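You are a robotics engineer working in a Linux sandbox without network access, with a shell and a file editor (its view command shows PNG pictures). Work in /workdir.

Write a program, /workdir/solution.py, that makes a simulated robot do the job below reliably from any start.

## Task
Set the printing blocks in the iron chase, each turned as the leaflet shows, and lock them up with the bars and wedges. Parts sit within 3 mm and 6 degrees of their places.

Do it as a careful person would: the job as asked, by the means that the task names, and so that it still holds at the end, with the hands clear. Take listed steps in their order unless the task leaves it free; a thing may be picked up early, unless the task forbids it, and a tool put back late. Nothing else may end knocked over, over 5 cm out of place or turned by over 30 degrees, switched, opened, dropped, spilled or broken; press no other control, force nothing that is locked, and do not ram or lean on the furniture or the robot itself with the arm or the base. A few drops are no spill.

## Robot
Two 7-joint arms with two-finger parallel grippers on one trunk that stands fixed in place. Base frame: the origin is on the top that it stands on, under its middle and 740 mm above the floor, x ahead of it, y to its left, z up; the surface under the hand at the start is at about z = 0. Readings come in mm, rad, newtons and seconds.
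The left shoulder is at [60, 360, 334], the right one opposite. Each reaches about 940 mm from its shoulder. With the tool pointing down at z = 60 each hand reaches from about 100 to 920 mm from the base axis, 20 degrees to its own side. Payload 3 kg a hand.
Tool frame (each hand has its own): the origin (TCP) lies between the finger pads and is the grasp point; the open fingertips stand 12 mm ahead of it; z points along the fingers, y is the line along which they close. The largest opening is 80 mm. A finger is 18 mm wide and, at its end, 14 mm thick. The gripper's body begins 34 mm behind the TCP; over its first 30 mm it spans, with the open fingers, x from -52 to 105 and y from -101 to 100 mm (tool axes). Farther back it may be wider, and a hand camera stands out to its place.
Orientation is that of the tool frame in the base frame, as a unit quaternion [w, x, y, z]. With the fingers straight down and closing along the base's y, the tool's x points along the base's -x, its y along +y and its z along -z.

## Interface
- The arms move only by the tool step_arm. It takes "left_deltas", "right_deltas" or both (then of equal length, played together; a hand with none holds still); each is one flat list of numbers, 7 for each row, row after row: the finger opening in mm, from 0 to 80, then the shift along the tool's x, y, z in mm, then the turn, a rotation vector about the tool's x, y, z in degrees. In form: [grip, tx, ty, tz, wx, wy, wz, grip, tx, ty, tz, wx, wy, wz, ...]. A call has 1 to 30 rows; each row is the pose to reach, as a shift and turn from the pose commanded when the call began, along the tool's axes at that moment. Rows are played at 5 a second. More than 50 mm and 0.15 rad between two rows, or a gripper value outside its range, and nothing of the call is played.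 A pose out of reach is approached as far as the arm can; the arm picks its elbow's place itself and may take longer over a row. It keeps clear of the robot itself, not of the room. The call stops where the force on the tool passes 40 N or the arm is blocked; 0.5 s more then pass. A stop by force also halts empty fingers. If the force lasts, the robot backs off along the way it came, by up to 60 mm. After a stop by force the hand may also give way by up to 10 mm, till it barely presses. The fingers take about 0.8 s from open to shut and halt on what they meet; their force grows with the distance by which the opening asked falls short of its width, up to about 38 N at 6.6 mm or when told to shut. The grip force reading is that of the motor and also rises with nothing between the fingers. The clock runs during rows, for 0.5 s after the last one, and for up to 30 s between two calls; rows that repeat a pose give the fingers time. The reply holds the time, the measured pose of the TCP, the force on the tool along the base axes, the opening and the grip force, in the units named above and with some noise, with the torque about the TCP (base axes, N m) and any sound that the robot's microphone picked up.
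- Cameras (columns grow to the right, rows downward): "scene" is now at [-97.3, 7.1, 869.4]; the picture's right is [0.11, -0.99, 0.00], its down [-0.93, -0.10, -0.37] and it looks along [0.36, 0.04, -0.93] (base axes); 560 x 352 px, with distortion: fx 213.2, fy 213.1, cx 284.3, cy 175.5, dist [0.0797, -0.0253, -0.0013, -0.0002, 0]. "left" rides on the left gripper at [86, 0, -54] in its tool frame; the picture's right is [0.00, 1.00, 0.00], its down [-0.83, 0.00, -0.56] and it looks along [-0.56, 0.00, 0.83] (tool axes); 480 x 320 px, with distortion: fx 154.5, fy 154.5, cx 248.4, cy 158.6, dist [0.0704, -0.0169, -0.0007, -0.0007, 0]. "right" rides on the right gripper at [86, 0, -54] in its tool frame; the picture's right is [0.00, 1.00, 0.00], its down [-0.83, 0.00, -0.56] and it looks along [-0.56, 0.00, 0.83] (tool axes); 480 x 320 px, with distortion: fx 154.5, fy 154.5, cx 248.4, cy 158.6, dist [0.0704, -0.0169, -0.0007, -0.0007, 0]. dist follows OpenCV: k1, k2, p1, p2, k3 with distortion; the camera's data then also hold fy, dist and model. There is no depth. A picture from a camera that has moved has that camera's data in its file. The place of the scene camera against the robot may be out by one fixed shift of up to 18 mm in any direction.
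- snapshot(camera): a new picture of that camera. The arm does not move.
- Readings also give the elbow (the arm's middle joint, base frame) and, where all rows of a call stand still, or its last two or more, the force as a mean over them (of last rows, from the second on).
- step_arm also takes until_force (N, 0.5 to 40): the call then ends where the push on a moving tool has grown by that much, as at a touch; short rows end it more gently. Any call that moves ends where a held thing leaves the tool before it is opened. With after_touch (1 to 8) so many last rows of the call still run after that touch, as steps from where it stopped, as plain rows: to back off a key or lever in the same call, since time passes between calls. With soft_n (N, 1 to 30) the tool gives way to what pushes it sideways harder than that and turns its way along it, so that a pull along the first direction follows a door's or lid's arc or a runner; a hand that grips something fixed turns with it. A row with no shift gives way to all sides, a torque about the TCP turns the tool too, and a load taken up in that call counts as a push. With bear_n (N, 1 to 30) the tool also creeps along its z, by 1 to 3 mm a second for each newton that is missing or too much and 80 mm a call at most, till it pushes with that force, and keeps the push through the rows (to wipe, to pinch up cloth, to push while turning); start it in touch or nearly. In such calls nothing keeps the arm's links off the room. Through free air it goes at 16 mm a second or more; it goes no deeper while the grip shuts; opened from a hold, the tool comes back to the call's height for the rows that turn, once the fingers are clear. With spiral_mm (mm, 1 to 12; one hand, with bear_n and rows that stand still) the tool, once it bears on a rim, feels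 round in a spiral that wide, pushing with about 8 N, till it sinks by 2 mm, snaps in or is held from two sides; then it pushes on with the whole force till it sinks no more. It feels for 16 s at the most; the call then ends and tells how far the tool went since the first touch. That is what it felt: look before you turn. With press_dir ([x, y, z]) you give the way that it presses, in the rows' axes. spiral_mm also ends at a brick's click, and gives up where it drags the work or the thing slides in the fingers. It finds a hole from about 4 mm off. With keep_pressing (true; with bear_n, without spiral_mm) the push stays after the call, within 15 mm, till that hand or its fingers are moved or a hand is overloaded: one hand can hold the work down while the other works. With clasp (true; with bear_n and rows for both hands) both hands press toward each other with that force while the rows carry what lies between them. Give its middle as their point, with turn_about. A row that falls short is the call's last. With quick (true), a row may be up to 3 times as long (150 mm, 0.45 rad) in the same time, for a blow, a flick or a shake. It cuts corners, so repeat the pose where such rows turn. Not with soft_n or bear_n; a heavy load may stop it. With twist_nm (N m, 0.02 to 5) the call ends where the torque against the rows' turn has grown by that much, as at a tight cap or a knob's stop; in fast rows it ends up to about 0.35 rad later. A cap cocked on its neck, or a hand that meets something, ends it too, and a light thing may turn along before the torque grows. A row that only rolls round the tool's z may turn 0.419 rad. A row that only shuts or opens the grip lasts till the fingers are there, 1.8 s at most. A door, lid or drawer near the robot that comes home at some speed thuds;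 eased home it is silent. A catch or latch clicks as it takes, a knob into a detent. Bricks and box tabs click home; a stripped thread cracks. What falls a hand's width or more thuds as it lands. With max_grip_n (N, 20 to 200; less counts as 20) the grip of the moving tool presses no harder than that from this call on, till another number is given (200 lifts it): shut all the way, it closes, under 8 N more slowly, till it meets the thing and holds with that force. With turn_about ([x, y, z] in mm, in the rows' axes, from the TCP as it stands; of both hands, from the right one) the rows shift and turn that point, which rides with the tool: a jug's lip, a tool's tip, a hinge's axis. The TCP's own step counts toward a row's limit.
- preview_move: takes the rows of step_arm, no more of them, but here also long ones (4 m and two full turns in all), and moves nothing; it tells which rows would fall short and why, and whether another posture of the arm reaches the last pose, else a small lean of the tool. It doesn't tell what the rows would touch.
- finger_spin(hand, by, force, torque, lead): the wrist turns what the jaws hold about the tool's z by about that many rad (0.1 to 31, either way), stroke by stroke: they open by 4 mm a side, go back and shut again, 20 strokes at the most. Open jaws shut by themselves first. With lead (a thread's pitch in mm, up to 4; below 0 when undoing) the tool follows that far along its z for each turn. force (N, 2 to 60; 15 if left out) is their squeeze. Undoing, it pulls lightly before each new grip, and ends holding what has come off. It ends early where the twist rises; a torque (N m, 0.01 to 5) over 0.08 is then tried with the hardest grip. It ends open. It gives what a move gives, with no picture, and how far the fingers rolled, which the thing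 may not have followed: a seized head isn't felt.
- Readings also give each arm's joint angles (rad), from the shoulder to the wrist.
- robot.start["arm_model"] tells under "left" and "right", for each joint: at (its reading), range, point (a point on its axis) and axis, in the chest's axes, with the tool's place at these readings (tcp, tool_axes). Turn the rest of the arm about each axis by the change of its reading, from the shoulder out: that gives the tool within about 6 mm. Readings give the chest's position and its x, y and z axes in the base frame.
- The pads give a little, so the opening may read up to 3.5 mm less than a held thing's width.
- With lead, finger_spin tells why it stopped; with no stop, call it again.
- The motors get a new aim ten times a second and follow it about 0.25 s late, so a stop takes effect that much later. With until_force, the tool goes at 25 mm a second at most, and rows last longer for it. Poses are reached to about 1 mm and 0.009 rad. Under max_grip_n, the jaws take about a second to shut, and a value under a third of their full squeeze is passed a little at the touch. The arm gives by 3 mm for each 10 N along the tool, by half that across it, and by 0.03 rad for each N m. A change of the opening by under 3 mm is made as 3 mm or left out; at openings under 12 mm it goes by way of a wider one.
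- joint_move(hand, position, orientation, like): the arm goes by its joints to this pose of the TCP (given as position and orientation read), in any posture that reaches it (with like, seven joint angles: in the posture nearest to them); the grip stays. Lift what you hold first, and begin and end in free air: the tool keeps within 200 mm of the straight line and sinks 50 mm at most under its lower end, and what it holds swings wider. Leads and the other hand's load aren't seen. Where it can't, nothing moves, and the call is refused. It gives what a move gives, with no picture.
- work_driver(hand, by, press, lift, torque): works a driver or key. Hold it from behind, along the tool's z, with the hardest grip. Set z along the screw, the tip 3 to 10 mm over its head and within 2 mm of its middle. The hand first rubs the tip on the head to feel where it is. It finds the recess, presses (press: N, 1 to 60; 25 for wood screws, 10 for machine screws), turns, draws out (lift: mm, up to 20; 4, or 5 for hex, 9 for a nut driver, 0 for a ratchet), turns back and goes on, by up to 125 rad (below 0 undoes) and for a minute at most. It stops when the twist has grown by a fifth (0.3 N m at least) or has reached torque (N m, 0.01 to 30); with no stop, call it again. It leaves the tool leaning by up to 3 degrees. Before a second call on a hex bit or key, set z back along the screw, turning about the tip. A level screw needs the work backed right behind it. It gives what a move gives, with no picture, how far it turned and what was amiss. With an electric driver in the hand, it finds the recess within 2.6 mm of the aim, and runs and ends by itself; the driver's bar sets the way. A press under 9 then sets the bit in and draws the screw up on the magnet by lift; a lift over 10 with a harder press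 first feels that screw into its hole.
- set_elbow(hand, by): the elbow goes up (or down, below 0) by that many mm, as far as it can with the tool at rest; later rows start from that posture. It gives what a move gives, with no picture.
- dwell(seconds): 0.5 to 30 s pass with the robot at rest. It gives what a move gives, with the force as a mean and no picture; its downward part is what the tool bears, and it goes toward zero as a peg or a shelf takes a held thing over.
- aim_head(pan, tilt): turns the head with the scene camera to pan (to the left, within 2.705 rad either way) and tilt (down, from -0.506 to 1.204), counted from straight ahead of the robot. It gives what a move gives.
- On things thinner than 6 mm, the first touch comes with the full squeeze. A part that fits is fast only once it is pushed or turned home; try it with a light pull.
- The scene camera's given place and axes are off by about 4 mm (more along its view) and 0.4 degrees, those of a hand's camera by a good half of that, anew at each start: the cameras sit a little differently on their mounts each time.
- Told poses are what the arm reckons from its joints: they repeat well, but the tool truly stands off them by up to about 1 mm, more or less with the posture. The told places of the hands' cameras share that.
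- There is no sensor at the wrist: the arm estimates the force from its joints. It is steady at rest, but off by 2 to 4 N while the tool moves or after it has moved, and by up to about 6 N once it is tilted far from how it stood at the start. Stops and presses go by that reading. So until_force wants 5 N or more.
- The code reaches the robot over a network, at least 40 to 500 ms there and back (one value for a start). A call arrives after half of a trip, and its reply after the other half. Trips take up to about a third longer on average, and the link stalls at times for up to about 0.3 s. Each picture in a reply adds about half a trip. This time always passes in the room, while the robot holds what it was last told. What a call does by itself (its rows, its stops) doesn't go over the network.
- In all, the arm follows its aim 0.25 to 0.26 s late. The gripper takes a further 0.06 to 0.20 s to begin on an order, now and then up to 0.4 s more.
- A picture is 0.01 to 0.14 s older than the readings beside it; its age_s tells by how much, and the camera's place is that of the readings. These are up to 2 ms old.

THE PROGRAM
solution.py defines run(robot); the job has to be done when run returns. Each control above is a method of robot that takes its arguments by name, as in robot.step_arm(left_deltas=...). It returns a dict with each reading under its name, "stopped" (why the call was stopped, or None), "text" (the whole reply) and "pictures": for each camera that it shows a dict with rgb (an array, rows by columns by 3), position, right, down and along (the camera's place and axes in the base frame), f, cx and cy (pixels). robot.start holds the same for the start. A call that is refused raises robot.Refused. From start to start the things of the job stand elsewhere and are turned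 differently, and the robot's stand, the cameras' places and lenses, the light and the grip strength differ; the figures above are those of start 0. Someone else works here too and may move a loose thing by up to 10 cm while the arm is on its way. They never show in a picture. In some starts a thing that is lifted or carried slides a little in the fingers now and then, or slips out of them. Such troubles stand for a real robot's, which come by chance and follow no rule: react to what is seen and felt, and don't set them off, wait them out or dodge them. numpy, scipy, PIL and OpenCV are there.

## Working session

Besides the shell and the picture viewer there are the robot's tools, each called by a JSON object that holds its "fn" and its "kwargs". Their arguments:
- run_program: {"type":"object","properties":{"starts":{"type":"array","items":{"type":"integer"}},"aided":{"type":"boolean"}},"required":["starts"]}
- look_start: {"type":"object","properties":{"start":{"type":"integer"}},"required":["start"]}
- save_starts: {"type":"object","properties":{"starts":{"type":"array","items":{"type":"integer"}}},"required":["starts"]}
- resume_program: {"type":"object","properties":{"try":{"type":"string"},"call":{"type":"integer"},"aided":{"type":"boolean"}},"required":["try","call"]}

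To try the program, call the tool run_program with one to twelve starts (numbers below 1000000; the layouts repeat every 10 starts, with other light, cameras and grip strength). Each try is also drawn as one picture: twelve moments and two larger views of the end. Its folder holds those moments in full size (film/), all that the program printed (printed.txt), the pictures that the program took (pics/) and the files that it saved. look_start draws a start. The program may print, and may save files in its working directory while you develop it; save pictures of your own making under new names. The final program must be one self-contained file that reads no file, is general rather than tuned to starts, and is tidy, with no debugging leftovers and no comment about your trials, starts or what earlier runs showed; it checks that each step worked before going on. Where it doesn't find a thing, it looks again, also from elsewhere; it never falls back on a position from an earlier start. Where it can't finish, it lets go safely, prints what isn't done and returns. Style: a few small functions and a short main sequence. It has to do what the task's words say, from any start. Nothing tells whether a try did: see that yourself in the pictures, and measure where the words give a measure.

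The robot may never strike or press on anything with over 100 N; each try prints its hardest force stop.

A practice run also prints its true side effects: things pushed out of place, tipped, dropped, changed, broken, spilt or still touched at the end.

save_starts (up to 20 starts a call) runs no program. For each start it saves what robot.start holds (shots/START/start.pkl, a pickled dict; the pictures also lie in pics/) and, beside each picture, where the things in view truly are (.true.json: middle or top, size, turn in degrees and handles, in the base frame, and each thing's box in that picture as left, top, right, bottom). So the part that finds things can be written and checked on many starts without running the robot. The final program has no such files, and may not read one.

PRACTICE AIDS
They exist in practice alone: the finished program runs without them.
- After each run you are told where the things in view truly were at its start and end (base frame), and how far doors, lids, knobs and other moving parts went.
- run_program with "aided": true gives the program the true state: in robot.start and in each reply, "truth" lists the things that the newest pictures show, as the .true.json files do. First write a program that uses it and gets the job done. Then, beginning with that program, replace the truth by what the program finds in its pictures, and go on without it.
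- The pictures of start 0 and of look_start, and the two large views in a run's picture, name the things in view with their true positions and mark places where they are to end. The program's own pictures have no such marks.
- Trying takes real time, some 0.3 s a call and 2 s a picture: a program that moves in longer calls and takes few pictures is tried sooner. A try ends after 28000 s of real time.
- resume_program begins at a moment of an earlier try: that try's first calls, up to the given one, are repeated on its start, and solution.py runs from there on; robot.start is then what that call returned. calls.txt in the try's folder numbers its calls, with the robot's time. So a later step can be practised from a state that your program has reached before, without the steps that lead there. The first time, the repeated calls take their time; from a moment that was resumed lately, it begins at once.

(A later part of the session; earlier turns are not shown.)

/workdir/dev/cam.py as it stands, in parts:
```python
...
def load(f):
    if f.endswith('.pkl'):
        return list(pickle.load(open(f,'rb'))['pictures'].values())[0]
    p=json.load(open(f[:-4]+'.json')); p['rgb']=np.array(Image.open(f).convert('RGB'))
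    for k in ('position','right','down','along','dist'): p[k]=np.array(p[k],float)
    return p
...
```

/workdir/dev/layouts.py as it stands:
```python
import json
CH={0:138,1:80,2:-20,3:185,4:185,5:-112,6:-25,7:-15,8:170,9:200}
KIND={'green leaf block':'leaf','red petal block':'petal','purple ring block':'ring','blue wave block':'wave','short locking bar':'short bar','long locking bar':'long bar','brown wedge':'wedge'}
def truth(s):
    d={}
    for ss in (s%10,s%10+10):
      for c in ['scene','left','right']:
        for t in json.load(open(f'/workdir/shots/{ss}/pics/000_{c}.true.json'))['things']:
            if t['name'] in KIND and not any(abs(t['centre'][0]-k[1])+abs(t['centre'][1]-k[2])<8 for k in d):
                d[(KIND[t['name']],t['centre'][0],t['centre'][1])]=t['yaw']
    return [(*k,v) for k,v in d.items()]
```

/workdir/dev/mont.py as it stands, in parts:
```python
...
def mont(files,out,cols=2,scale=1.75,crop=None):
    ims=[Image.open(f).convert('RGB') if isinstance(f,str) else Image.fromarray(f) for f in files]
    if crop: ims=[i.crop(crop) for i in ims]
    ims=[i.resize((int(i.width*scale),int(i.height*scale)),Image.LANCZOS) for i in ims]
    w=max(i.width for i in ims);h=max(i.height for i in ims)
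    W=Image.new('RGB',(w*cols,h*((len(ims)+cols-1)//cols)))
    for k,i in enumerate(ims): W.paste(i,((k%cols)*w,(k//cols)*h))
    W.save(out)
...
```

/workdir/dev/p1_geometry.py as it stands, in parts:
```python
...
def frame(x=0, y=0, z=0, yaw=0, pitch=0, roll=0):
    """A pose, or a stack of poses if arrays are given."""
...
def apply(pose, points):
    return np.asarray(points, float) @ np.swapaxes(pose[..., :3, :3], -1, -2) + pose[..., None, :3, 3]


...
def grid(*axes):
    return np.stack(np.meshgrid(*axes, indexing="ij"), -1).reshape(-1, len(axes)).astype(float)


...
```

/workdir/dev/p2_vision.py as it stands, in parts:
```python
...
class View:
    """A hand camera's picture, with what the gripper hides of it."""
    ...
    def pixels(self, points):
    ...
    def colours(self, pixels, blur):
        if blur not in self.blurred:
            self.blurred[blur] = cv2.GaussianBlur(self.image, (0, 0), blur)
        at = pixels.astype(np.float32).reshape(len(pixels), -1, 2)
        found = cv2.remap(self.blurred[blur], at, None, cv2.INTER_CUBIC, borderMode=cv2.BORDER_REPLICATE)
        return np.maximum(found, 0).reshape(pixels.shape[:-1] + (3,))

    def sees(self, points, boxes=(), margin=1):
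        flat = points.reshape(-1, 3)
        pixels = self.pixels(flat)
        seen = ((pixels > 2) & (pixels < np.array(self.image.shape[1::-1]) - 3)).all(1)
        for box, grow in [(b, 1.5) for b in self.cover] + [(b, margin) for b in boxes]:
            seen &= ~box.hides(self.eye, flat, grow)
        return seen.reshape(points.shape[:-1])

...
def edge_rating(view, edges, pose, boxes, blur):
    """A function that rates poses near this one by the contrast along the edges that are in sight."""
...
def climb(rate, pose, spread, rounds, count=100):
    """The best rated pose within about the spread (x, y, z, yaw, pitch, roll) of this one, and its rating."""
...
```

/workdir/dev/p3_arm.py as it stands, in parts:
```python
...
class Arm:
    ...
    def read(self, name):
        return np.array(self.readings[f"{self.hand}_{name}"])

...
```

{"fn": "run_program", "kwargs": {"starts": [1,2,3,4,5,6,7,8,9], "aided": true}}

```text
start 1: the program ran to its end; ended at 96 s after 49 calls; force stops 0; side effects: none; picture: runs/006_start1/film.png
truly, at the start (base frame, mm): green leaf block middle [175.0, 246.0, 14.0], turned 81.0 degrees; red petal block middle [260.0, -225.0, 14.0], turned -23.0 degrees; red petal block middle [290.0, 314.0, 14.0], turned 34.0 degrees; green leaf block middle [36.0, -212.0, 14.0], turned -45.0 degrees; purple ring block middle [148.0, -244.0, 14.0], turned -151.0 degrees; red petal block middle [340.0, -120.0, 14.0], turned 47.0 degrees; purple ring block middle [444.0, 252.0, 14.0], turned 59.0 degrees; blue wave block middle [305.0, 469.0, 14.0], turned 94.0 degrees; blue wave block middle [368.0, -320.0, 14.0], turned -106.0 degrees; blue wave block middle [462.0, 10.0, 14.0], turned 170.0 degrees; blue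 wave block middle [453.0, 115.0, 14.0], turned -89.0 degrees; short locking bar middle [473.0, -111.0, 7.0], turned 51.0 degrees; long locking bar middle [434.0, 443.0, 7.0], turned 85.0 degrees; brown wedge middle [111.0, -61.0, 13.0], turned 130.0 degrees; brown wedge middle [343.0, -241.0, 13.0], turned -63.0 degrees; brown wedge middle [93.0, 21.0, 13.0], turned 24.0 degrees
truly, at the end (base frame, mm): green leaf block middle [175.0, 246.0, 14.0], turned 81.0 degrees; red petal block middle [260.0, -225.0, 14.0], turned -23.0 degrees; red petal block middle [290.0, 314.0, 14.0], turned 34.0 degrees; green leaf block middle [36.0, -212.0, 14.0], turned -45.0 degrees; purple ring block middle [148.0, -244.0, 14.0], turned -151.0 degrees; red petal block middle [174.0, 470.0, 14.0], turned 5.0 degrees; red petal block middle [339.0, -119.0, 14.0], turned 47.0 degrees; purple ring block middle [444.0, 252.0, 14.0], turned 59.0 degrees; blue wave block middle [305.0, 469.0, 14.0], turned 94.0 degrees; blue wave block middle [368.0, -320.0, 14.0], turned -106.0 degrees; blue wave block middle [462.0, 10.0, 14.0], turned 170.0 degrees; blue wave block middle [453.0, 115.0, 14.0], turned -89.0 degrees; short locking bar middle [473.0, -111.0, 7.0], turned 51.0 degrees; long locking bar middle [434.0, 443.0, 7.0], turned 85.0 degrees; brown wedge middle [111.0, -61.0, 13.0], turned 130.0 degrees; brown wedge middle [343.0, -241.0, 13.0], turned -63.0 degrees
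parked [623.6 360.6 435.9] [ 623.6 -359.5  435.9]
chase [299.75  90.52  -1.78]
right_red_petal_block 44.2 44.2 26.6
time 95.5

start 2: the program ran to its end; ended at 97 s after 47 calls; force stops 0; side effects: none; picture: runs/006_start2/film.png
truly, at the start (base frame, mm): green leaf block middle [454.0, -47.0, 14.0], turned 128.0 degrees; red petal block middle [224.0, -284.0, 14.0], turned -80.0 degrees; red petal block middle [159.0, 22.0, 14.0], turned 150.0 degrees; green leaf block middle [337.0, -168.0, 14.0], turned -103.0 degrees; purple ring block middle [152.0, -97.0, 14.0], turned -151.0 degrees; red petal block middle [240.0, 334.0, 14.0], turned -105.0 degrees; red petal block middle [77.0, -178.0, 14.0], turned 32.0 degrees; purple ring block middle [192.0, 141.0, 14.0], turned 121.0 degrees; blue wave block middle [-2.0, 205.0, 14.0], turned -144.0 degrees; blue wave block middle [203.0, -202.0, 14.0], turned 170.0 degrees; blue wave block middle [279.0, -360.0, 14.0], turned -105.0 degrees; blue wave block middle [223.0, 447.0, 14.0], turned 69.0 degrees; short locking bar middle [467.0, -194.0, 7.0], turned -99.0 degrees; long locking bar middle [399.0, 291.0, 7.0], turned 72.0 degrees; brown wedge middle [424.0, -480.0, 13.0], turned -8.0 degrees; brown wedge middle [306.0, -244.0, 13.0], turned 14.0 degrees
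truly, at the end (base frame, mm): green leaf block middle [454.0, -47.0, 14.0], turned 128.0 degrees; red petal block middle [224.0, -284.0, 14.0], turned -80.0 degrees; red petal block middle [159.0, 22.0, 14.0], turned 150.0 degrees; green leaf block middle [337.0, -168.0, 14.0], turned -103.0 degrees; purple ring block middle [152.0, -97.0, 14.0], turned -151.0 degrees; red petal block middle [240.0, 334.0, 14.0], turned -105.0 degrees; red petal block middle [77.0, -178.0, 14.0], turned 32.0 degrees; purple ring block middle [192.0, 141.0, 14.0], turned 121.0 degrees; blue wave block middle [-2.0, 205.0, 14.0], turned -144.0 degrees; blue wave block middle [203.0, -202.0, 14.0], turned 170.0 degrees; blue wave block middle [279.0, -360.0, 14.0], turned -105.0 degrees; blue wave block middle [223.0, 447.0, 14.0], turned 69.0 degrees; short locking bar middle [467.0, -194.0, 7.0], turned -99.0 degrees; long locking bar middle [399.0, 291.0, 7.0], turned 72.0 degrees; brown wedge middle [424.0, -480.0, 13.0], turned -8.0 degrees; brown wedge middle [306.0, -244.0, 13.0], turned 14.0 degrees
parked [623.1 360.4 436.3] [ 623.6 -359.6  436.5]
chase [288.59 -13.5    3.87]
time 96.5

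start 3: the program ran to its end; ended at 106 s after 75 calls; force stops 0; side effects: none; picture: runs/006_start3/film.png
truly, at the start (base frame, mm): green leaf block middle [283.0, 482.0, 14.0], turned 97.0 degrees; red petal block middle [273.0, -55.0, 14.0], turned 124.0 degrees; red petal block middle [276.0, 588.0, 14.0], turned 113.0 degrees; green leaf block middle [132.0, 245.0, 14.0], turned 92.0 degrees; purple ring block middle [9.0, -161.0, 14.0], turned -62.0 degrees; red petal block middle [136.0, 43.0, 14.0], turned 152.0 degrees; purple ring block middle [379.0, 416.0, 14.0], turned 90.0 degrees; blue wave block middle [379.0, 493.0, 14.0], turned 41.0 degrees; blue wave block middle [262.0, -141.0, 14.0], turned -4.0 degrees; blue wave block middle [193.0, -34.0, 14.0], turned 76.0 degrees; blue wave block middle [377.0, 572.0, 14.0], turned 31.0 degrees; short locking bar middle [409.0, -79.0, 7.0], turned 90.0 degrees; long locking bar middle [442.0, 228.0, 7.0], turned 81.0 degrees; brown wedge middle [323.0, 18.0, 13.0], turned -103.0 degrees; brown wedge middle [121.0, -131.0, 13.0], turned 12.0 degrees; brown wedge middle [452.0, 46.0, 13.0], turned -108.0 degrees
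truly, at the end (base frame, mm): green leaf block middle [283.0, 482.0, 14.0], turned 97.0 degrees; red petal block middle [273.0, -55.0, 14.0], turned 125.0 degrees; red petal block middle [276.0, 588.0, 14.0], turned 113.0 degrees; green leaf block middle [132.0, 245.0, 14.0], turned 92.0 degrees; purple ring block middle [9.0, -161.0, 14.0], turned -62.0 degrees; red petal block middle [136.0, 43.0, 14.0], turned 152.0 degrees; purple ring block middle [379.0, 416.0, 14.0], turned 91.0 degrees; blue wave block middle [380.0, 493.0, 14.0], turned 41.0 degrees; blue wave block middle [262.0, -141.0, 14.0], turned -4.0 degrees; blue wave block middle [193.0, -34.0, 14.0], turned 77.0 degrees; blue wave block middle [377.0, 572.0, 14.0], turned 31.0 degrees; short locking bar middle [409.0, -79.0, 7.0], turned 90.0 degrees; long locking bar middle [442.0, 228.0, 7.0], turned 81.0 degrees; brown wedge middle [323.0, 18.0, 13.0], turned -103.0 degrees; brown wedge middle [121.0, -131.0, 13.0], turned 12.0 degrees; brown wedge middle [452.0, 46.0, 13.0], turned -108.0 degrees
parked [623.5 359.7 436.5] [ 623.3 -359.7  436. ]
chase [300.   187.29  -0.75]
no calibration posture left
left_purple_ring_block 44.2 44.2 26.4
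left_blue_wave_block 44.2 44.2 27.0
right_red_petal_block 44.2 44.2 27.2
right_blue_wave_block 44.2 44.2 26.3
time 105.9

start 4: the program ran to its end; ended at 63 s after 41 calls; force stops 0; side effects: none; picture: runs/006_start4/film.png
truly, at the start (base frame, mm): green leaf block middle [461.0, 322.0, 14.0], turned -51.0 degrees; red petal block middle [470.0, 15.0, 14.0], turned -97.0 degrees; red petal block middle [180.0, 360.0, 14.0], turned 124.0 degrees; green leaf block middle [382.0, -223.0, 14.0], turned 176.0 degrees; purple ring block middle [150.0, -101.0, 14.0], turned 141.0 degrees; red petal block middle [242.0, 475.0, 14.0], turned 70.0 degrees; red petal block middle [91.0, 175.0, 14.0], turned -40.0 degrees; purple ring block middle [50.0, 546.0, 14.0], turned 93.0 degrees; blue wave block middle [302.0, 349.0, 14.0], turned -16.0 degrees; blue wave block middle [215.0, -189.0, 14.0], turned 1.0 degrees; blue wave block middle [469.0, -173.0, 14.0], turned -97.0 degrees; blue wave block middle [173.0, 279.0, 14.0], turned 104.0 degrees; short locking bar middle [384.0, -101.0, 7.0], turned -88.0 degrees; long locking bar middle [383.0, 502.0, 7.0], turned -81.0 degrees; brown wedge middle [464.0, 92.0, 13.0], turned -152.0 degrees; brown wedge middle [456.0, 194.0, 13.0], turned 87.0 degrees
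truly, at the end (base frame, mm): green leaf block middle [461.0, 322.0, 14.0], turned -51.0 degrees; red petal block middle [470.0, 15.0, 14.0], turned -97.0 degrees; red petal block middle [180.0, 360.0, 14.0], turned 124.0 degrees; green leaf block middle [421.0, -284.0, 14.0], turned 177.0 degrees; purple ring block middle [150.0, -101.0, 14.0], turned 141.0 degrees; red petal block middle [242.0, 475.0, 14.0], turned 70.0 degrees; red petal block middle [91.0, 176.0, 14.0], turned -40.0 degrees; blue wave block middle [302.0, 349.0, 14.0], turned -16.0 degrees; blue wave block middle [215.0, -189.0, 14.0], turned 1.0 degrees; blue wave block middle [469.0, -173.0, 14.0], turned -97.0 degrees; blue wave block middle [173.0, 279.0, 14.0], turned 104.0 degrees; short locking bar middle [384.0, -101.0, 7.0], turned -88.0 degrees; long locking bar middle [383.0, 502.0, 7.0], turned -81.0 degrees; brown wedge middle [464.0, 92.0, 13.0], turned -152.0 degrees; brown wedge middle [456.0, 194.0, 13.0], turned 87.0 degrees; brown wedge middle [375.0, 40.0, 13.0], turned 78.0 degrees
parked [623.7 360.  435.9] [ 624.2 -360.1  436.8]
chase [290.48 171.93   1.88]
no calibration posture left
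right_red_petal_block 44.2 44.2 28.7
time 62.8

start 5: the program ran to its end; ended at 84 s after 52 calls; force stops 0; side effects: none; picture: runs/006_start5/film.png
truly, at the start (base frame, mm): green leaf block middle [161.0, 81.0, 14.0], turned -95.0 degrees; red petal block middle [300.0, -409.0, 14.0], turned 180.0 degrees; red petal block middle [194.0, 248.0, 14.0], turned 173.0 degrees; green leaf block middle [444.0, -224.0, 14.0], turned -5.0 degrees; purple ring block middle [228.0, -264.0, 14.0], turned 88.0 degrees; red petal block middle [442.0, -106.0, 14.0], turned 116.0 degrees; red petal block middle [458.0, -550.0, 14.0], turned 88.0 degrees; purple ring block middle [319.0, 78.0, 14.0], turned -19.0 degrees; blue wave block middle [359.0, 367.0, 14.0], turned -19.0 degrees; blue wave block middle [205.0, -531.0, 14.0], turned 81.0 degrees; blue wave block middle [70.0, -142.0, 14.0], turned -172.0 degrees; blue wave block middle [239.0, 116.0, 14.0], turned 52.0 degrees; short locking bar middle [362.0, -302.0, 7.0], turned 115.0 degrees; long locking bar middle [455.0, 54.0, 7.0], turned -93.0 degrees; brown wedge middle [417.0, -465.0, 13.0], turned -20.0 degrees; brown wedge middle [96.0, -205.0, 13.0], turned 5.0 degrees
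truly, at the end (base frame, mm): green leaf block middle [161.0, 81.0, 14.0], turned -95.0 degrees; red petal block middle [300.0, -409.0, 14.0], turned 180.0 degrees; red petal block middle [194.0, 248.0, 14.0], turned 173.0 degrees; green leaf block middle [444.0, -224.0, 14.0], turned -5.0 degrees; purple ring block middle [228.0, -264.0, 14.0], turned 88.0 degrees; red petal block middle [442.0, -106.0, 14.0], turned 116.0 degrees; red petal block middle [458.0, -550.0, 14.0], turned 88.0 degrees; purple ring block middle [319.0, 78.0, 14.0], turned -19.0 degrees; blue wave block middle [359.0, 367.0, 14.0], turned -19.0 degrees; blue wave block middle [70.0, -142.0, 14.0], turned -172.0 degrees; blue wave block middle [239.0, 116.0, 14.0], turned 52.0 degrees; short locking bar middle [362.0, -302.0, 7.0], turned 115.0 degrees; long locking bar middle [455.0, 54.0, 7.0], turned -93.0 degrees; brown wedge middle [417.0, -466.0, 13.0], turned -20.0 degrees; brown wedge middle [96.0, -205.0, 13.0], turned 5.0 degrees; brown wedge middle [293.0, -505.0, 13.0], turned 161.0 degrees
parked [623.7 360.8 436.3] [ 624.3 -359.9  436. ]
chase [319.74 -94.02   2.22]
right_brown_wedge 29.2 29.2 31.1
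time 83.5

start 6: the program ran to its end; ended at 92 s after 52 calls; force stops 0; side effects: none; picture: runs/006_start6/film.png
truly, at the start (base frame, mm): green leaf block middle [448.0, 90.0, 14.0], turned -120.0 degrees; red petal block middle [165.0, -128.0, 14.0], turned -16.0 degrees; red petal block middle [104.0, 198.0, 14.0], turned -110.0 degrees; green leaf block middle [435.0, -6.0, 14.0], turned -2.0 degrees; purple ring block middle [210.0, -343.0, 14.0], turned -98.0 degrees; red petal block middle [192.0, 389.0, 14.0], turned 64.0 degrees; red petal block middle [38.0, -185.0, 14.0], turned -99.0 degrees; purple ring block middle [201.0, 264.0, 14.0], turned 148.0 degrees; blue wave block middle [151.0, 20.0, 14.0], turned 119.0 degrees; blue wave block middle [170.0, -248.0, 14.0], turned -55.0 degrees; blue wave block middle [366.0, -169.0, 14.0], turned 77.0 degrees; blue wave block middle [273.0, 356.0, 14.0], turned 155.0 degrees; short locking bar middle [448.0, -433.0, 7.0], turned -71.0 degrees; long locking bar middle [423.0, 278.0, 7.0], turned 60.0 degrees; brown wedge middle [402.0, -289.0, 13.0], turned -97.0 degrees; brown wedge middle [230.0, -164.0, 13.0], turned 159.0 degrees
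truly, at the end (base frame, mm): green leaf block middle [448.0, 90.0, 14.0], turned -120.0 degrees; red petal block middle [165.0, -128.0, 14.0], turned -16.0 degrees; red petal block middle [104.0, 198.0, 14.0], turned -110.0 degrees; green leaf block middle [435.0, -6.0, 14.0], turned -2.0 degrees; purple ring block middle [210.0, -343.0, 14.0], turned -98.0 degrees; red petal block middle [192.0, 389.0, 14.0], turned 64.0 degrees; red petal block middle [38.0, -185.0, 14.0], turned -99.0 degrees; purple ring block middle [201.0, 264.0, 14.0], turned 148.0 degrees; blue wave block middle [151.0, 20.0, 14.0], turned 119.0 degrees; blue wave block middle [170.0, -248.0, 14.0], turned -55.0 degrees; blue wave block middle [319.0, -222.0, 14.0], turned 79.0 degrees; blue wave block middle [273.0, 356.0, 14.0], turned 155.0 degrees; short locking bar middle [448.0, -433.0, 7.0], turned -71.0 degrees; long locking bar middle [423.0, 278.0, 7.0], turned 60.0 degrees; brown wedge middle [403.0, -291.0, 13.0], turned -98.0 degrees; brown wedge middle [230.0, -164.0, 13.0], turned 159.0 degrees
parked [624.  360.2 436.3] [ 624.  -359.9  436.5]
chase [305.31 -13.75  -2.06]
right_brown_wedge 29.3 29.3 28.1
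time 91.6

start 7: the program ran to its end; ended at 75 s after 52 calls; force stops 0; side effects: none; picture: runs/006_start7/film.png
truly, at the start (base frame, mm): green leaf block middle [164.0, 189.0, 14.0], turned -35.0 degrees; red petal block middle [239.0, -361.0, 14.0], turned -29.0 degrees; red petal block middle [134.0, 21.0, 14.0], turned 132.0 degrees; green leaf block middle [341.0, -256.0, 14.0], turned 96.0 degrees; purple ring block middle [201.0, -262.0, 14.0], turned 70.0 degrees; red petal block middle [438.0, 95.0, 14.0], turned -174.0 degrees; red petal block middle [104.0, -66.0, 14.0], turned 70.0 degrees; purple ring block middle [325.0, 159.0, 14.0], turned -63.0 degrees; blue wave block middle [408.0, 191.0, 14.0], turned -77.0 degrees; blue wave block middle [262.0, -433.0, 14.0], turned 180.0 degrees; blue wave block middle [200.0, -170.0, 14.0], turned -84.0 degrees; blue wave block middle [216.0, 329.0, 14.0], turned -153.0 degrees; short locking bar middle [497.0, 31.0, 7.0], turned -87.0 degrees; long locking bar middle [270.0, 405.0, 7.0], turned -172.0 degrees; brown wedge middle [515.0, -442.0, 13.0], turned 51.0 degrees; brown wedge middle [438.0, -170.0, 13.0], turned 19.0 degrees
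truly, at the end (base frame, mm): green leaf block middle [164.0, 189.0, 14.0], turned -35.0 degrees; red petal block middle [239.0, -361.0, 14.0], turned -29.0 degrees; red petal block middle [134.0, 21.0, 14.0], turned 132.0 degrees; green leaf block middle [341.0, -256.0, 14.0], turned 96.0 degrees; purple ring block middle [201.0, -262.0, 14.0], turned 70.0 degrees; red petal block middle [438.0, 95.0, 14.0], turned -174.0 degrees; red petal block middle [104.0, -66.0, 14.0], turned 70.0 degrees; purple ring block middle [325.0, 159.0, 14.0], turned -63.0 degrees; blue wave block middle [408.0, 191.0, 14.0], turned -77.0 degrees; blue wave block middle [262.0, -433.0, 14.0], turned 180.0 degrees; blue wave block middle [200.0, -170.0, 14.0], turned -84.0 degrees; blue wave block middle [216.0, 329.0, 14.0], turned -153.0 degrees; short locking bar middle [497.0, 31.0, 7.0], turned -87.0 degrees; long locking bar middle [270.0, 405.0, 7.0], turned -172.0 degrees; brown wedge middle [515.0, -442.0, 13.0], turned 51.0 degrees; brown wedge middle [438.0, -170.0, 13.0], turned 19.0 degrees
parked [623.2 360.  436.9] [ 623.5 -359.8  436.4]
chase [302.57 -11.85   0.89]
left_blue_wave_block 44.2 44.2 36.2
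time 75.2

start 8: the program ran to its end; ended at 61 s after 41 calls; force stops 0; side effects: none; picture: runs/006_start8/film.png
truly, at the start (base frame, mm): green leaf block middle [312.0, 390.0, 14.0], turned 39.0 degrees; red petal block middle [303.0, -163.0, 14.0], turned -65.0 degrees; red petal block middle [150.0, 117.0, 14.0], turned 163.0 degrees; green leaf block middle [264.0, -286.0, 14.0], turned -48.0 degrees; purple ring block middle [164.0, -74.0, 14.0], turned -23.0 degrees; red petal block middle [267.0, 604.0, 14.0], turned -162.0 degrees; red petal block middle [441.0, -8.0, 14.0], turned 101.0 degrees; purple ring block middle [203.0, 439.0, 14.0], turned 179.0 degrees; blue wave block middle [428.0, 380.0, 14.0], turned 83.0 degrees; blue wave block middle [437.0, -150.0, 14.0], turned 89.0 degrees; blue wave block middle [455.0, 94.0, 14.0], turned -106.0 degrees; blue wave block middle [463.0, 477.0, 14.0], turned 122.0 degrees; short locking bar middle [521.0, -235.0, 7.0], turned 174.0 degrees; long locking bar middle [374.0, 454.0, 7.0], turned -90.0 degrees; brown wedge middle [440.0, 239.0, 13.0], turned -7.0 degrees; brown wedge middle [63.0, -98.0, 13.0], turned 53.0 degrees
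truly, at the end (base frame, mm): green leaf block middle [312.0, 390.0, 14.0], turned 39.0 degrees; red petal block middle [303.0, -163.0, 14.0], turned -65.0 degrees; red petal block middle [149.0, 117.0, 14.0], turned 163.0 degrees; green leaf block middle [264.0, -286.0, 14.0], turned -48.0 degrees; purple ring block middle [164.0, -74.0, 14.0], turned -23.0 degrees; red petal block middle [267.0, 604.0, 14.0], turned -162.0 degrees; red petal block middle [441.0, -8.0, 14.0], turned 101.0 degrees; purple ring block middle [203.0, 439.0, 14.0], turned 179.0 degrees; blue wave block middle [428.0, 380.0, 14.0], turned 83.0 degrees; blue wave block middle [437.0, -150.0, 14.0], turned 89.0 degrees; blue wave block middle [455.0, 94.0, 14.0], turned -106.0 degrees; blue wave block middle [463.0, 477.0, 14.0], turned 122.0 degrees; short locking bar middle [521.0, -235.0, 7.0], turned 174.0 degrees; long locking bar middle [370.0, 507.0, 7.0], turned -90.0 degrees; brown wedge middle [440.0, 239.0, 13.0], turned -7.0 degrees; brown wedge middle [63.0, -98.0, 13.0], turned 53.0 degrees
parked [623.7 360.3 436.4] [ 623.7 -359.6  435.7]
chase [300.13 182.17  -6.56]
no calibration posture left
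no route left [ 0.97  0.   -0.97  1.8   0.    1.34  0.  ]
right_red_petal_block 44.3 44.3 29.8
time 60.5

start 9: the program ran to its end; ended at 164 s after 88 calls; force stops 0; side effects: none; picture: runs/006_start9/film.png
truly, at the start (base frame, mm): green leaf block middle [381.0, 424.0, 14.0], turned 148.0 degrees; red petal block middle [457.0, 230.0, 14.0], turned 106.0 degrees; green leaf block middle [380.0, -275.0, 14.0], turned 46.0 degrees; purple ring block middle [467.0, -161.0, 14.0], turned -179.0 degrees; red petal block middle [342.0, 666.0, 14.0], turned 171.0 degrees; red petal block middle [238.0, -90.0, 14.0], turned -6.0 degrees; purple ring block middle [464.0, 340.0, 14.0], turned 123.0 degrees; blue wave block middle [227.0, 371.0, 14.0], turned -139.0 degrees; blue wave block middle [253.0, 29.0, 14.0], turned 80.0 degrees; blue wave block middle [174.0, 63.0, 14.0], turned -73.0 degrees; short locking bar middle [400.0, -111.0, 7.0], turned -92.0 degrees; brown wedge middle [167.0, 244.0, 13.0], turned 24.0 degrees; brown wedge middle [326.0, -80.0, 13.0], turned -156.0 degrees; brown wedge middle [451.0, -229.0, 13.0], turned 73.0 degrees; layout card middle [619.0, -52.0, 115.0], turned -91.0 degrees; pattern leaflet middle [620.0, 390.0, 133.0], turned -90.0 degrees
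truly, at the end (base frame, mm): green leaf block middle [382.0, 425.0, 14.0], turned 148.0 degrees; red petal block middle [457.0, 230.0, 14.0], turned 106.0 degrees; red petal block middle [182.0, 458.0, 14.0], turned -66.0 degrees; green leaf block middle [381.0, -276.0, 14.0], turned 46.0 degrees; purple ring block middle [467.0, -161.0, 14.0], turned -179.0 degrees; red petal block middle [342.0, 666.0, 14.0], turned 172.0 degrees; red petal block middle [238.0, -90.0, 14.0], turned -6.0 degrees; purple ring block middle [464.0, 340.0, 14.0], turned 123.0 degrees; blue wave block middle [227.0, 371.0, 14.0], turned -139.0 degrees; blue wave block middle [253.0, 29.0, 14.0], turned 80.0 degrees; blue wave block middle [174.0, 63.0, 14.0], turned -73.0 degrees; blue wave block middle [64.0, 490.0, 14.0], turned -115.0 degrees; short locking bar middle [400.0, -111.0, 7.0], turned -92.0 degrees; long locking bar middle [202.0, 629.0, 7.0], turned 102.0 degrees; brown wedge middle [167.0, 244.0, 13.0], turned 24.0 degrees; brown wedge middle [326.0, -80.0, 13.0], turned -156.0 degrees
parked [623.6 359.8 436.2] [ 624.  -360.   436.4]
chase [289.01 171.07  -2.23]
no calibration posture left
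left_green_leaf_block 44.1 44.1 35.6
left_red_petal_block 44.1 44.1 35.9
right_green_leaf_block 44.1 44.1 35.8
right_red_petal_block 44.1 44.1 35.9
right_brown_wedge 29.3 29.3 36.1
time 163.7
```

```bash
cd /workdir; cat > dev/data.py <<'E'
import sys,glob,pickle,time; sys.path.insert(0,'/workdir/dev')
import cam, mont
exec(''.join(open(f'/workdir/dev/{f}.py').read() for f in('p1_geometry','p2_vision','p3_arm')))
from layouts import KIND
np.set_printoptions(precision=2,suppress=True,linewidth=170)
def D(s): return '/workdir/runs/'+('005_start0' if s==0 else f'006_start{s}')
def raw(s,n): return pickle.load(open(f'{D(s)}/view_{n}.pkl','rb'))
def V(s,n,mount=np.eye(4)):
    d=raw(s,n); v=View(d['picture'],d['tool'],d['opening'],mount); v.tool=d['tool']; v.d=d; return v
def names(s,pat): return sorted(f.split('view_')[1][:-4] for f in glob.glob(f'{D(s)}/view_{pat}.pkl'))
def things(v):
    t=v.d['truth']; return t['things'] if isinstance(t,dict) else t
E
cat > /tmp/m.py <<'E'
exec(open('dev/data.py').read())
mont.mont([raw(s,n)['picture']['rgb'] for s in range(1,10) for n in ('mid0','mid1')],'v/a.png',4,1)
for s in range(10):
    L={}
    for n in names(s,'*'):
        for t in things(V(s,n)):
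            if t['name'] not in KIND: L[t['name']]=(t['centre'],t['size'],t['yaw'])
    print(s,L)
E
python /tmp/m.py
```

```text
0 {}
1 {}
2 {}
3 {}
4 {}
5 {}
6 {}
7 {}
8 {}
9 {'pattern leaflet': ([620.0, 390.0, 133.0], [420.0, 193.0, 265.0], -90.0), 'layout card': ([619.0, -52.0, 115.0], [300.0, 173.0, 231.0], -91.0)}
```

View /workdir/v/a.png

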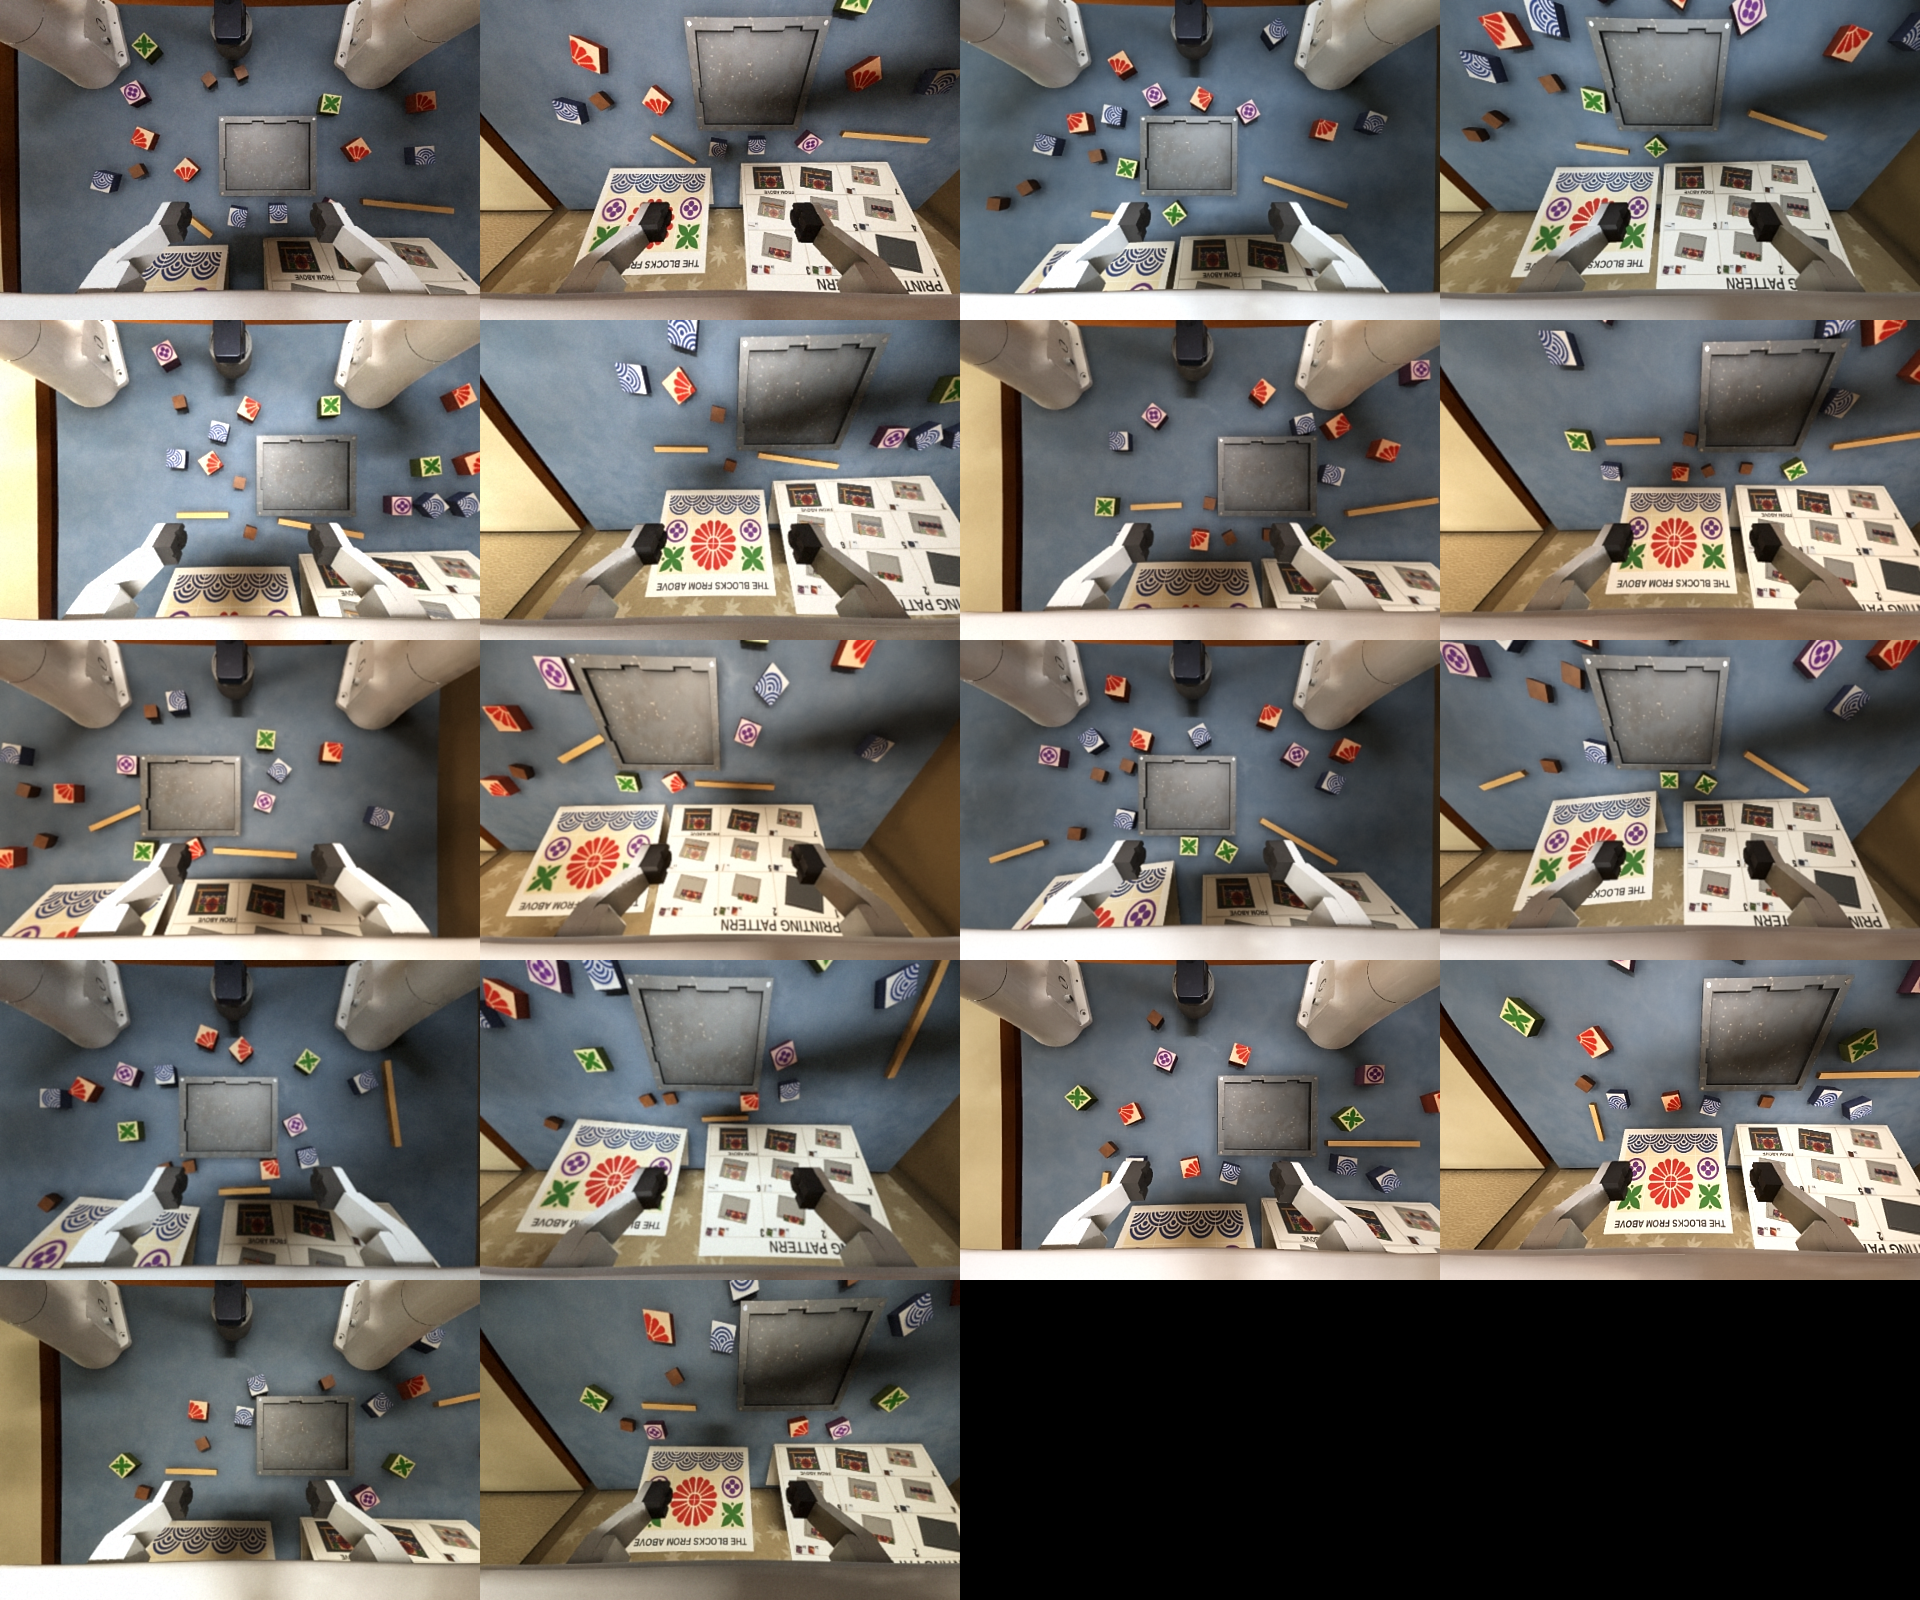

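```bash
cd /workdir; cat > /tmp/m.py <<'E'
exec(open('dev/data.py').read())
best={}
for s in range(10):
    for n in names(s,'[hc]*'):
        v=V(s,n)
        for t in things(v):
            k=KIND.get(t['name'])
            if k in('leaf','petal','ring','wave') and 'held' not in n:
                P=frame(*t['centre'],t['yaw']); c=apply(P,grid([-27,27],[-27,27],[14]))
                if v.sees(c).all():
                    px=v.pixels(c); a=cv2.contourArea(px[[0,1,3,2]].astype(np.float32))
                    best.setdefault(k,[]).append((a,s,n,P))
ims=[]
for k,l in best.items():
    l.sort(key=lambda e:-e[0])
    for a,s,n,P in l[:5]:
        v=V(s,n); g=grid(np.arange(28,-28,-.175),np.arange(28,-28,-.175),[14]).reshape(320,320,3)
        ims.append(np.clip(v.colours(v.pixels(apply(P,g)),.1),0,255).astype(np.uint8))
    print(k,[(int(a**.5),s,n) for a,s,n,P in l[:5]])
pickle.dump(best,open('/tmp/best.pkl','wb'))
mont.mont(ims,'v/a.png',5,1)
E
python /tmp/m.py
```

```text
leaf [(92, 3, 'hover_left_blue_wave_block'), (74, 6, 'cal_left0'), (71, 2, 'cal_left3'), (57, 9, 'hover_left_green_leaf_block'), (56, 9, 'hover_right_green_leaf_block')]
ring [(57, 7, 'hover_left_purple_ring_block'), (56, 0, 'hover_left_purple_ring_block'), (56, 3, 'hover_left_purple_ring_block'), (56, 5, 'hover_left_purple_ring_block'), (56, 9, 'hover_right_green_leaf_block')]
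wave [(96, 3, 'hover_left_blue_wave_block'), (93, 3, 'hover_right_red_petal_block'), (91, 3, 'hover_right_red_petal_block'), (75, 6, 'hover_right_blue_wave_block'), (65, 4, 'cal_right0')]
petal [(80, 5, 'cal_left0'), (67, 7, 'cal_right1'), (57, 2, 'hover_right_red_petal_block'), (57, 9, 'hover_left_red_petal_block'), (57, 1, 'hover_right_red_petal_block')]
```

View /workdir/v/a.png

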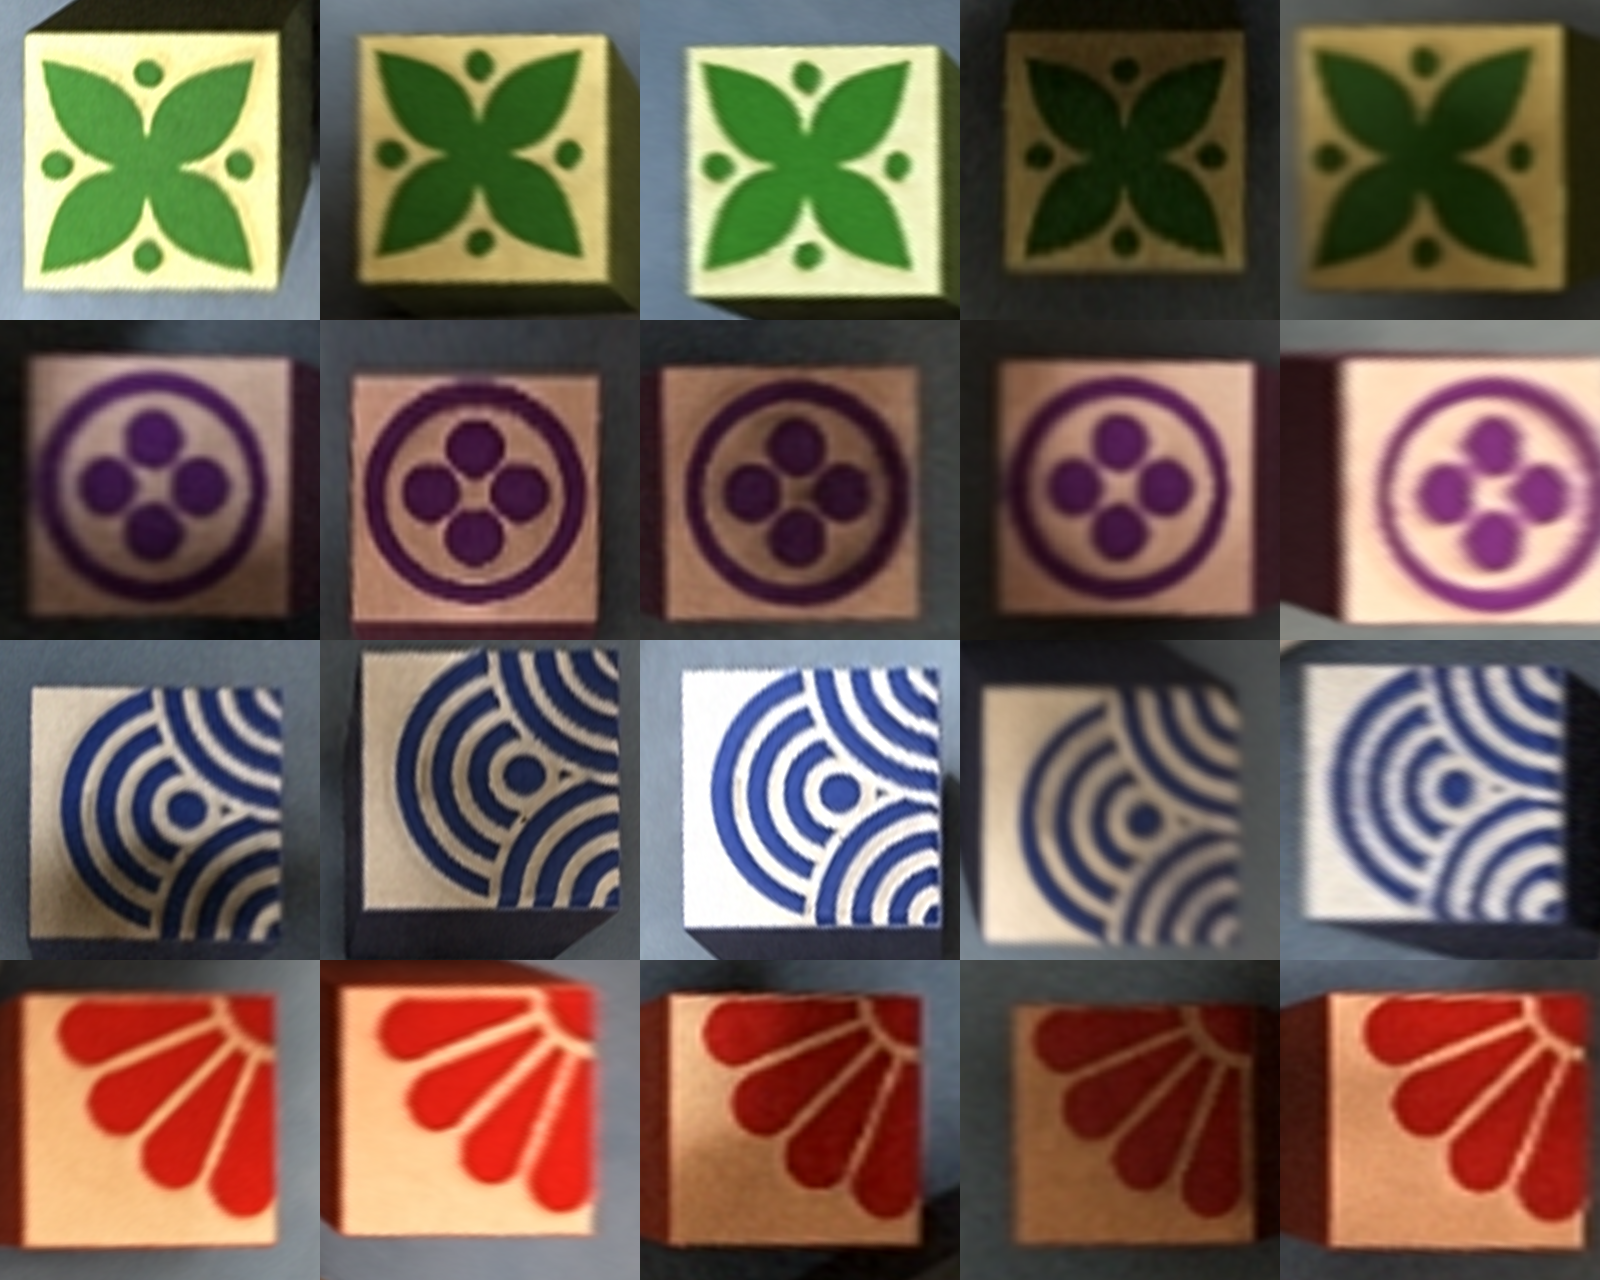

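```bash
cd /workdir; cat > /tmp/m.py <<'E'
exec(open('dev/data.py').read())
from scipy.optimize import minimize
best=pickle.load(open('/tmp/best.pkl','rb'))
TURN={'leaf':0,'ring':0,'wave':90,'petal':-90}
c=np.array([(1,1,0),(-1,1,0),(-1,-1,0),(1,-1,0),(1,1,0)])*22.5+[0,0,14]; E=list(zip(c,c[1:]))
ax=np.arange(-22.375,22.5,.25); G=grid(ax,ax,[14]).reshape(180,180,3); X,Y=G[...,0],G[...,1]
def leaf(x,y,p):
    x,y=np.abs(x-p[6]),np.abs(y-p[7]); a,b=np.maximum(x,y),np.minimum(x,y)
    return (a-b<p[0]*np.sin(np.pi*np.minimum((a+b+p[4])/p[1],1)))|(np.hypot(a-p[2],b)<p[3])|(a<p[5])
def ring(x,y,p):
    x,y=np.abs(x-p[4]),np.abs(y-p[5]); a,b=np.maximum(x,y),np.minimum(x,y)
    return (np.abs(np.hypot(x,y)-p[0])<p[1])|(np.hypot(a-p[2],b)<p[3])
def petal(x,y,p):
    r=np.hypot(x-p[0],y-p[1]); t=np.abs(np.arctan2(p[1]-y,p[0]-x)%(np.pi/8)-np.pi/16); u,v=r*np.cos(t),r*np.sin(t)
    return (r<p[2])|((r>p[3])&(u<p[4])&(v<p[5]-(p[4]-u)*p[6]))|(np.hypot(u-p[4],v)<p[5])
def wave(x,y,p):
    low=np.hypot(x-p[0],np.abs(y-p[2])-p[3]); r=np.where(low<p[7],low,np.hypot(x-p[1],y-p[2]))
    return (r<p[8])&((r+p[5])%p[4]<p[6])
P0={'leaf':[8.5,37,16,2.5,0,3,0,0],'ring':[18.2,1.8,8,5.2,0,0],'petal':[22.5,22.5,9.5,11.5,33.5,5.6,.19],'wave':[-22.5,-5.1,0,22.5,6.3,.5,3.7,23.8,22.5]}
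ims=[]
for k,l in best.items():
    acc=[]
    for a,s,n,P in l[:12]:
        v=V(s,n); P=P@frame(yaw=TURN[k])
        for blur,re in((2,4),(1,1)): P,r=climb(edge_rating(v,E,P,(),blur),P,(re,re,re,re/2,0,0),14)
        g=v.colours(v.pixels(apply(P,G)),.1)[...,1]
        hi=cv2.GaussianBlur(cv2.dilate(g,np.ones((45,45))),(0,0),15); g=g/hi; g=(g-g.min())/(g.max()-g.min()); acc.append(g)
    A=np.median(acc,0); f=globals()[k]; sl=np.s_[5:-5,5:-5]
    cost=lambda p:np.corrcoef(cv2.GaussianBlur(f(X,Y,p).astype(np.float32),(0,0),2.5)[sl].ravel(),A[sl].ravel())[0,1]
    p=np.array(P0[k],float)
    for it in range(3):
        r=minimize(cost,p,method='Nelder-Mead',options=dict(initial_simplex=np.vstack([p,p+np.diag(np.where(np.abs(p-.19)<.05,.02,.5))]),maxfev=700)); p=r.x
    print(k,p,r.fun)
    ims+=[(np.dstack([A]*3)*255).astype(np.uint8)[::-1,::-1].copy(),(np.dstack([1-f(X,Y,p)]*3)*255).astype(np.uint8)[::-1,::-1].copy()]
mont.mont(ims,'v/a.png',4,1.5)
E
python /tmp/m.py
```

```text
leaf [ 9.5  40.02 15.81  2.55  2.92 -2.43 -0.41  0.52] -0.9803832699638627
ring [17.96  2.03  7.84  5.41  1.01 -0.02] -0.9838820689814931
wave [-22.94  -4.98  -0.66  22.42   6.31   0.12   3.76  24.48  22.42] -0.9635702459868298
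petal [23.12 22.19  9.86 12.62 34.75  6.02  0.19] -0.9896709208190732
```

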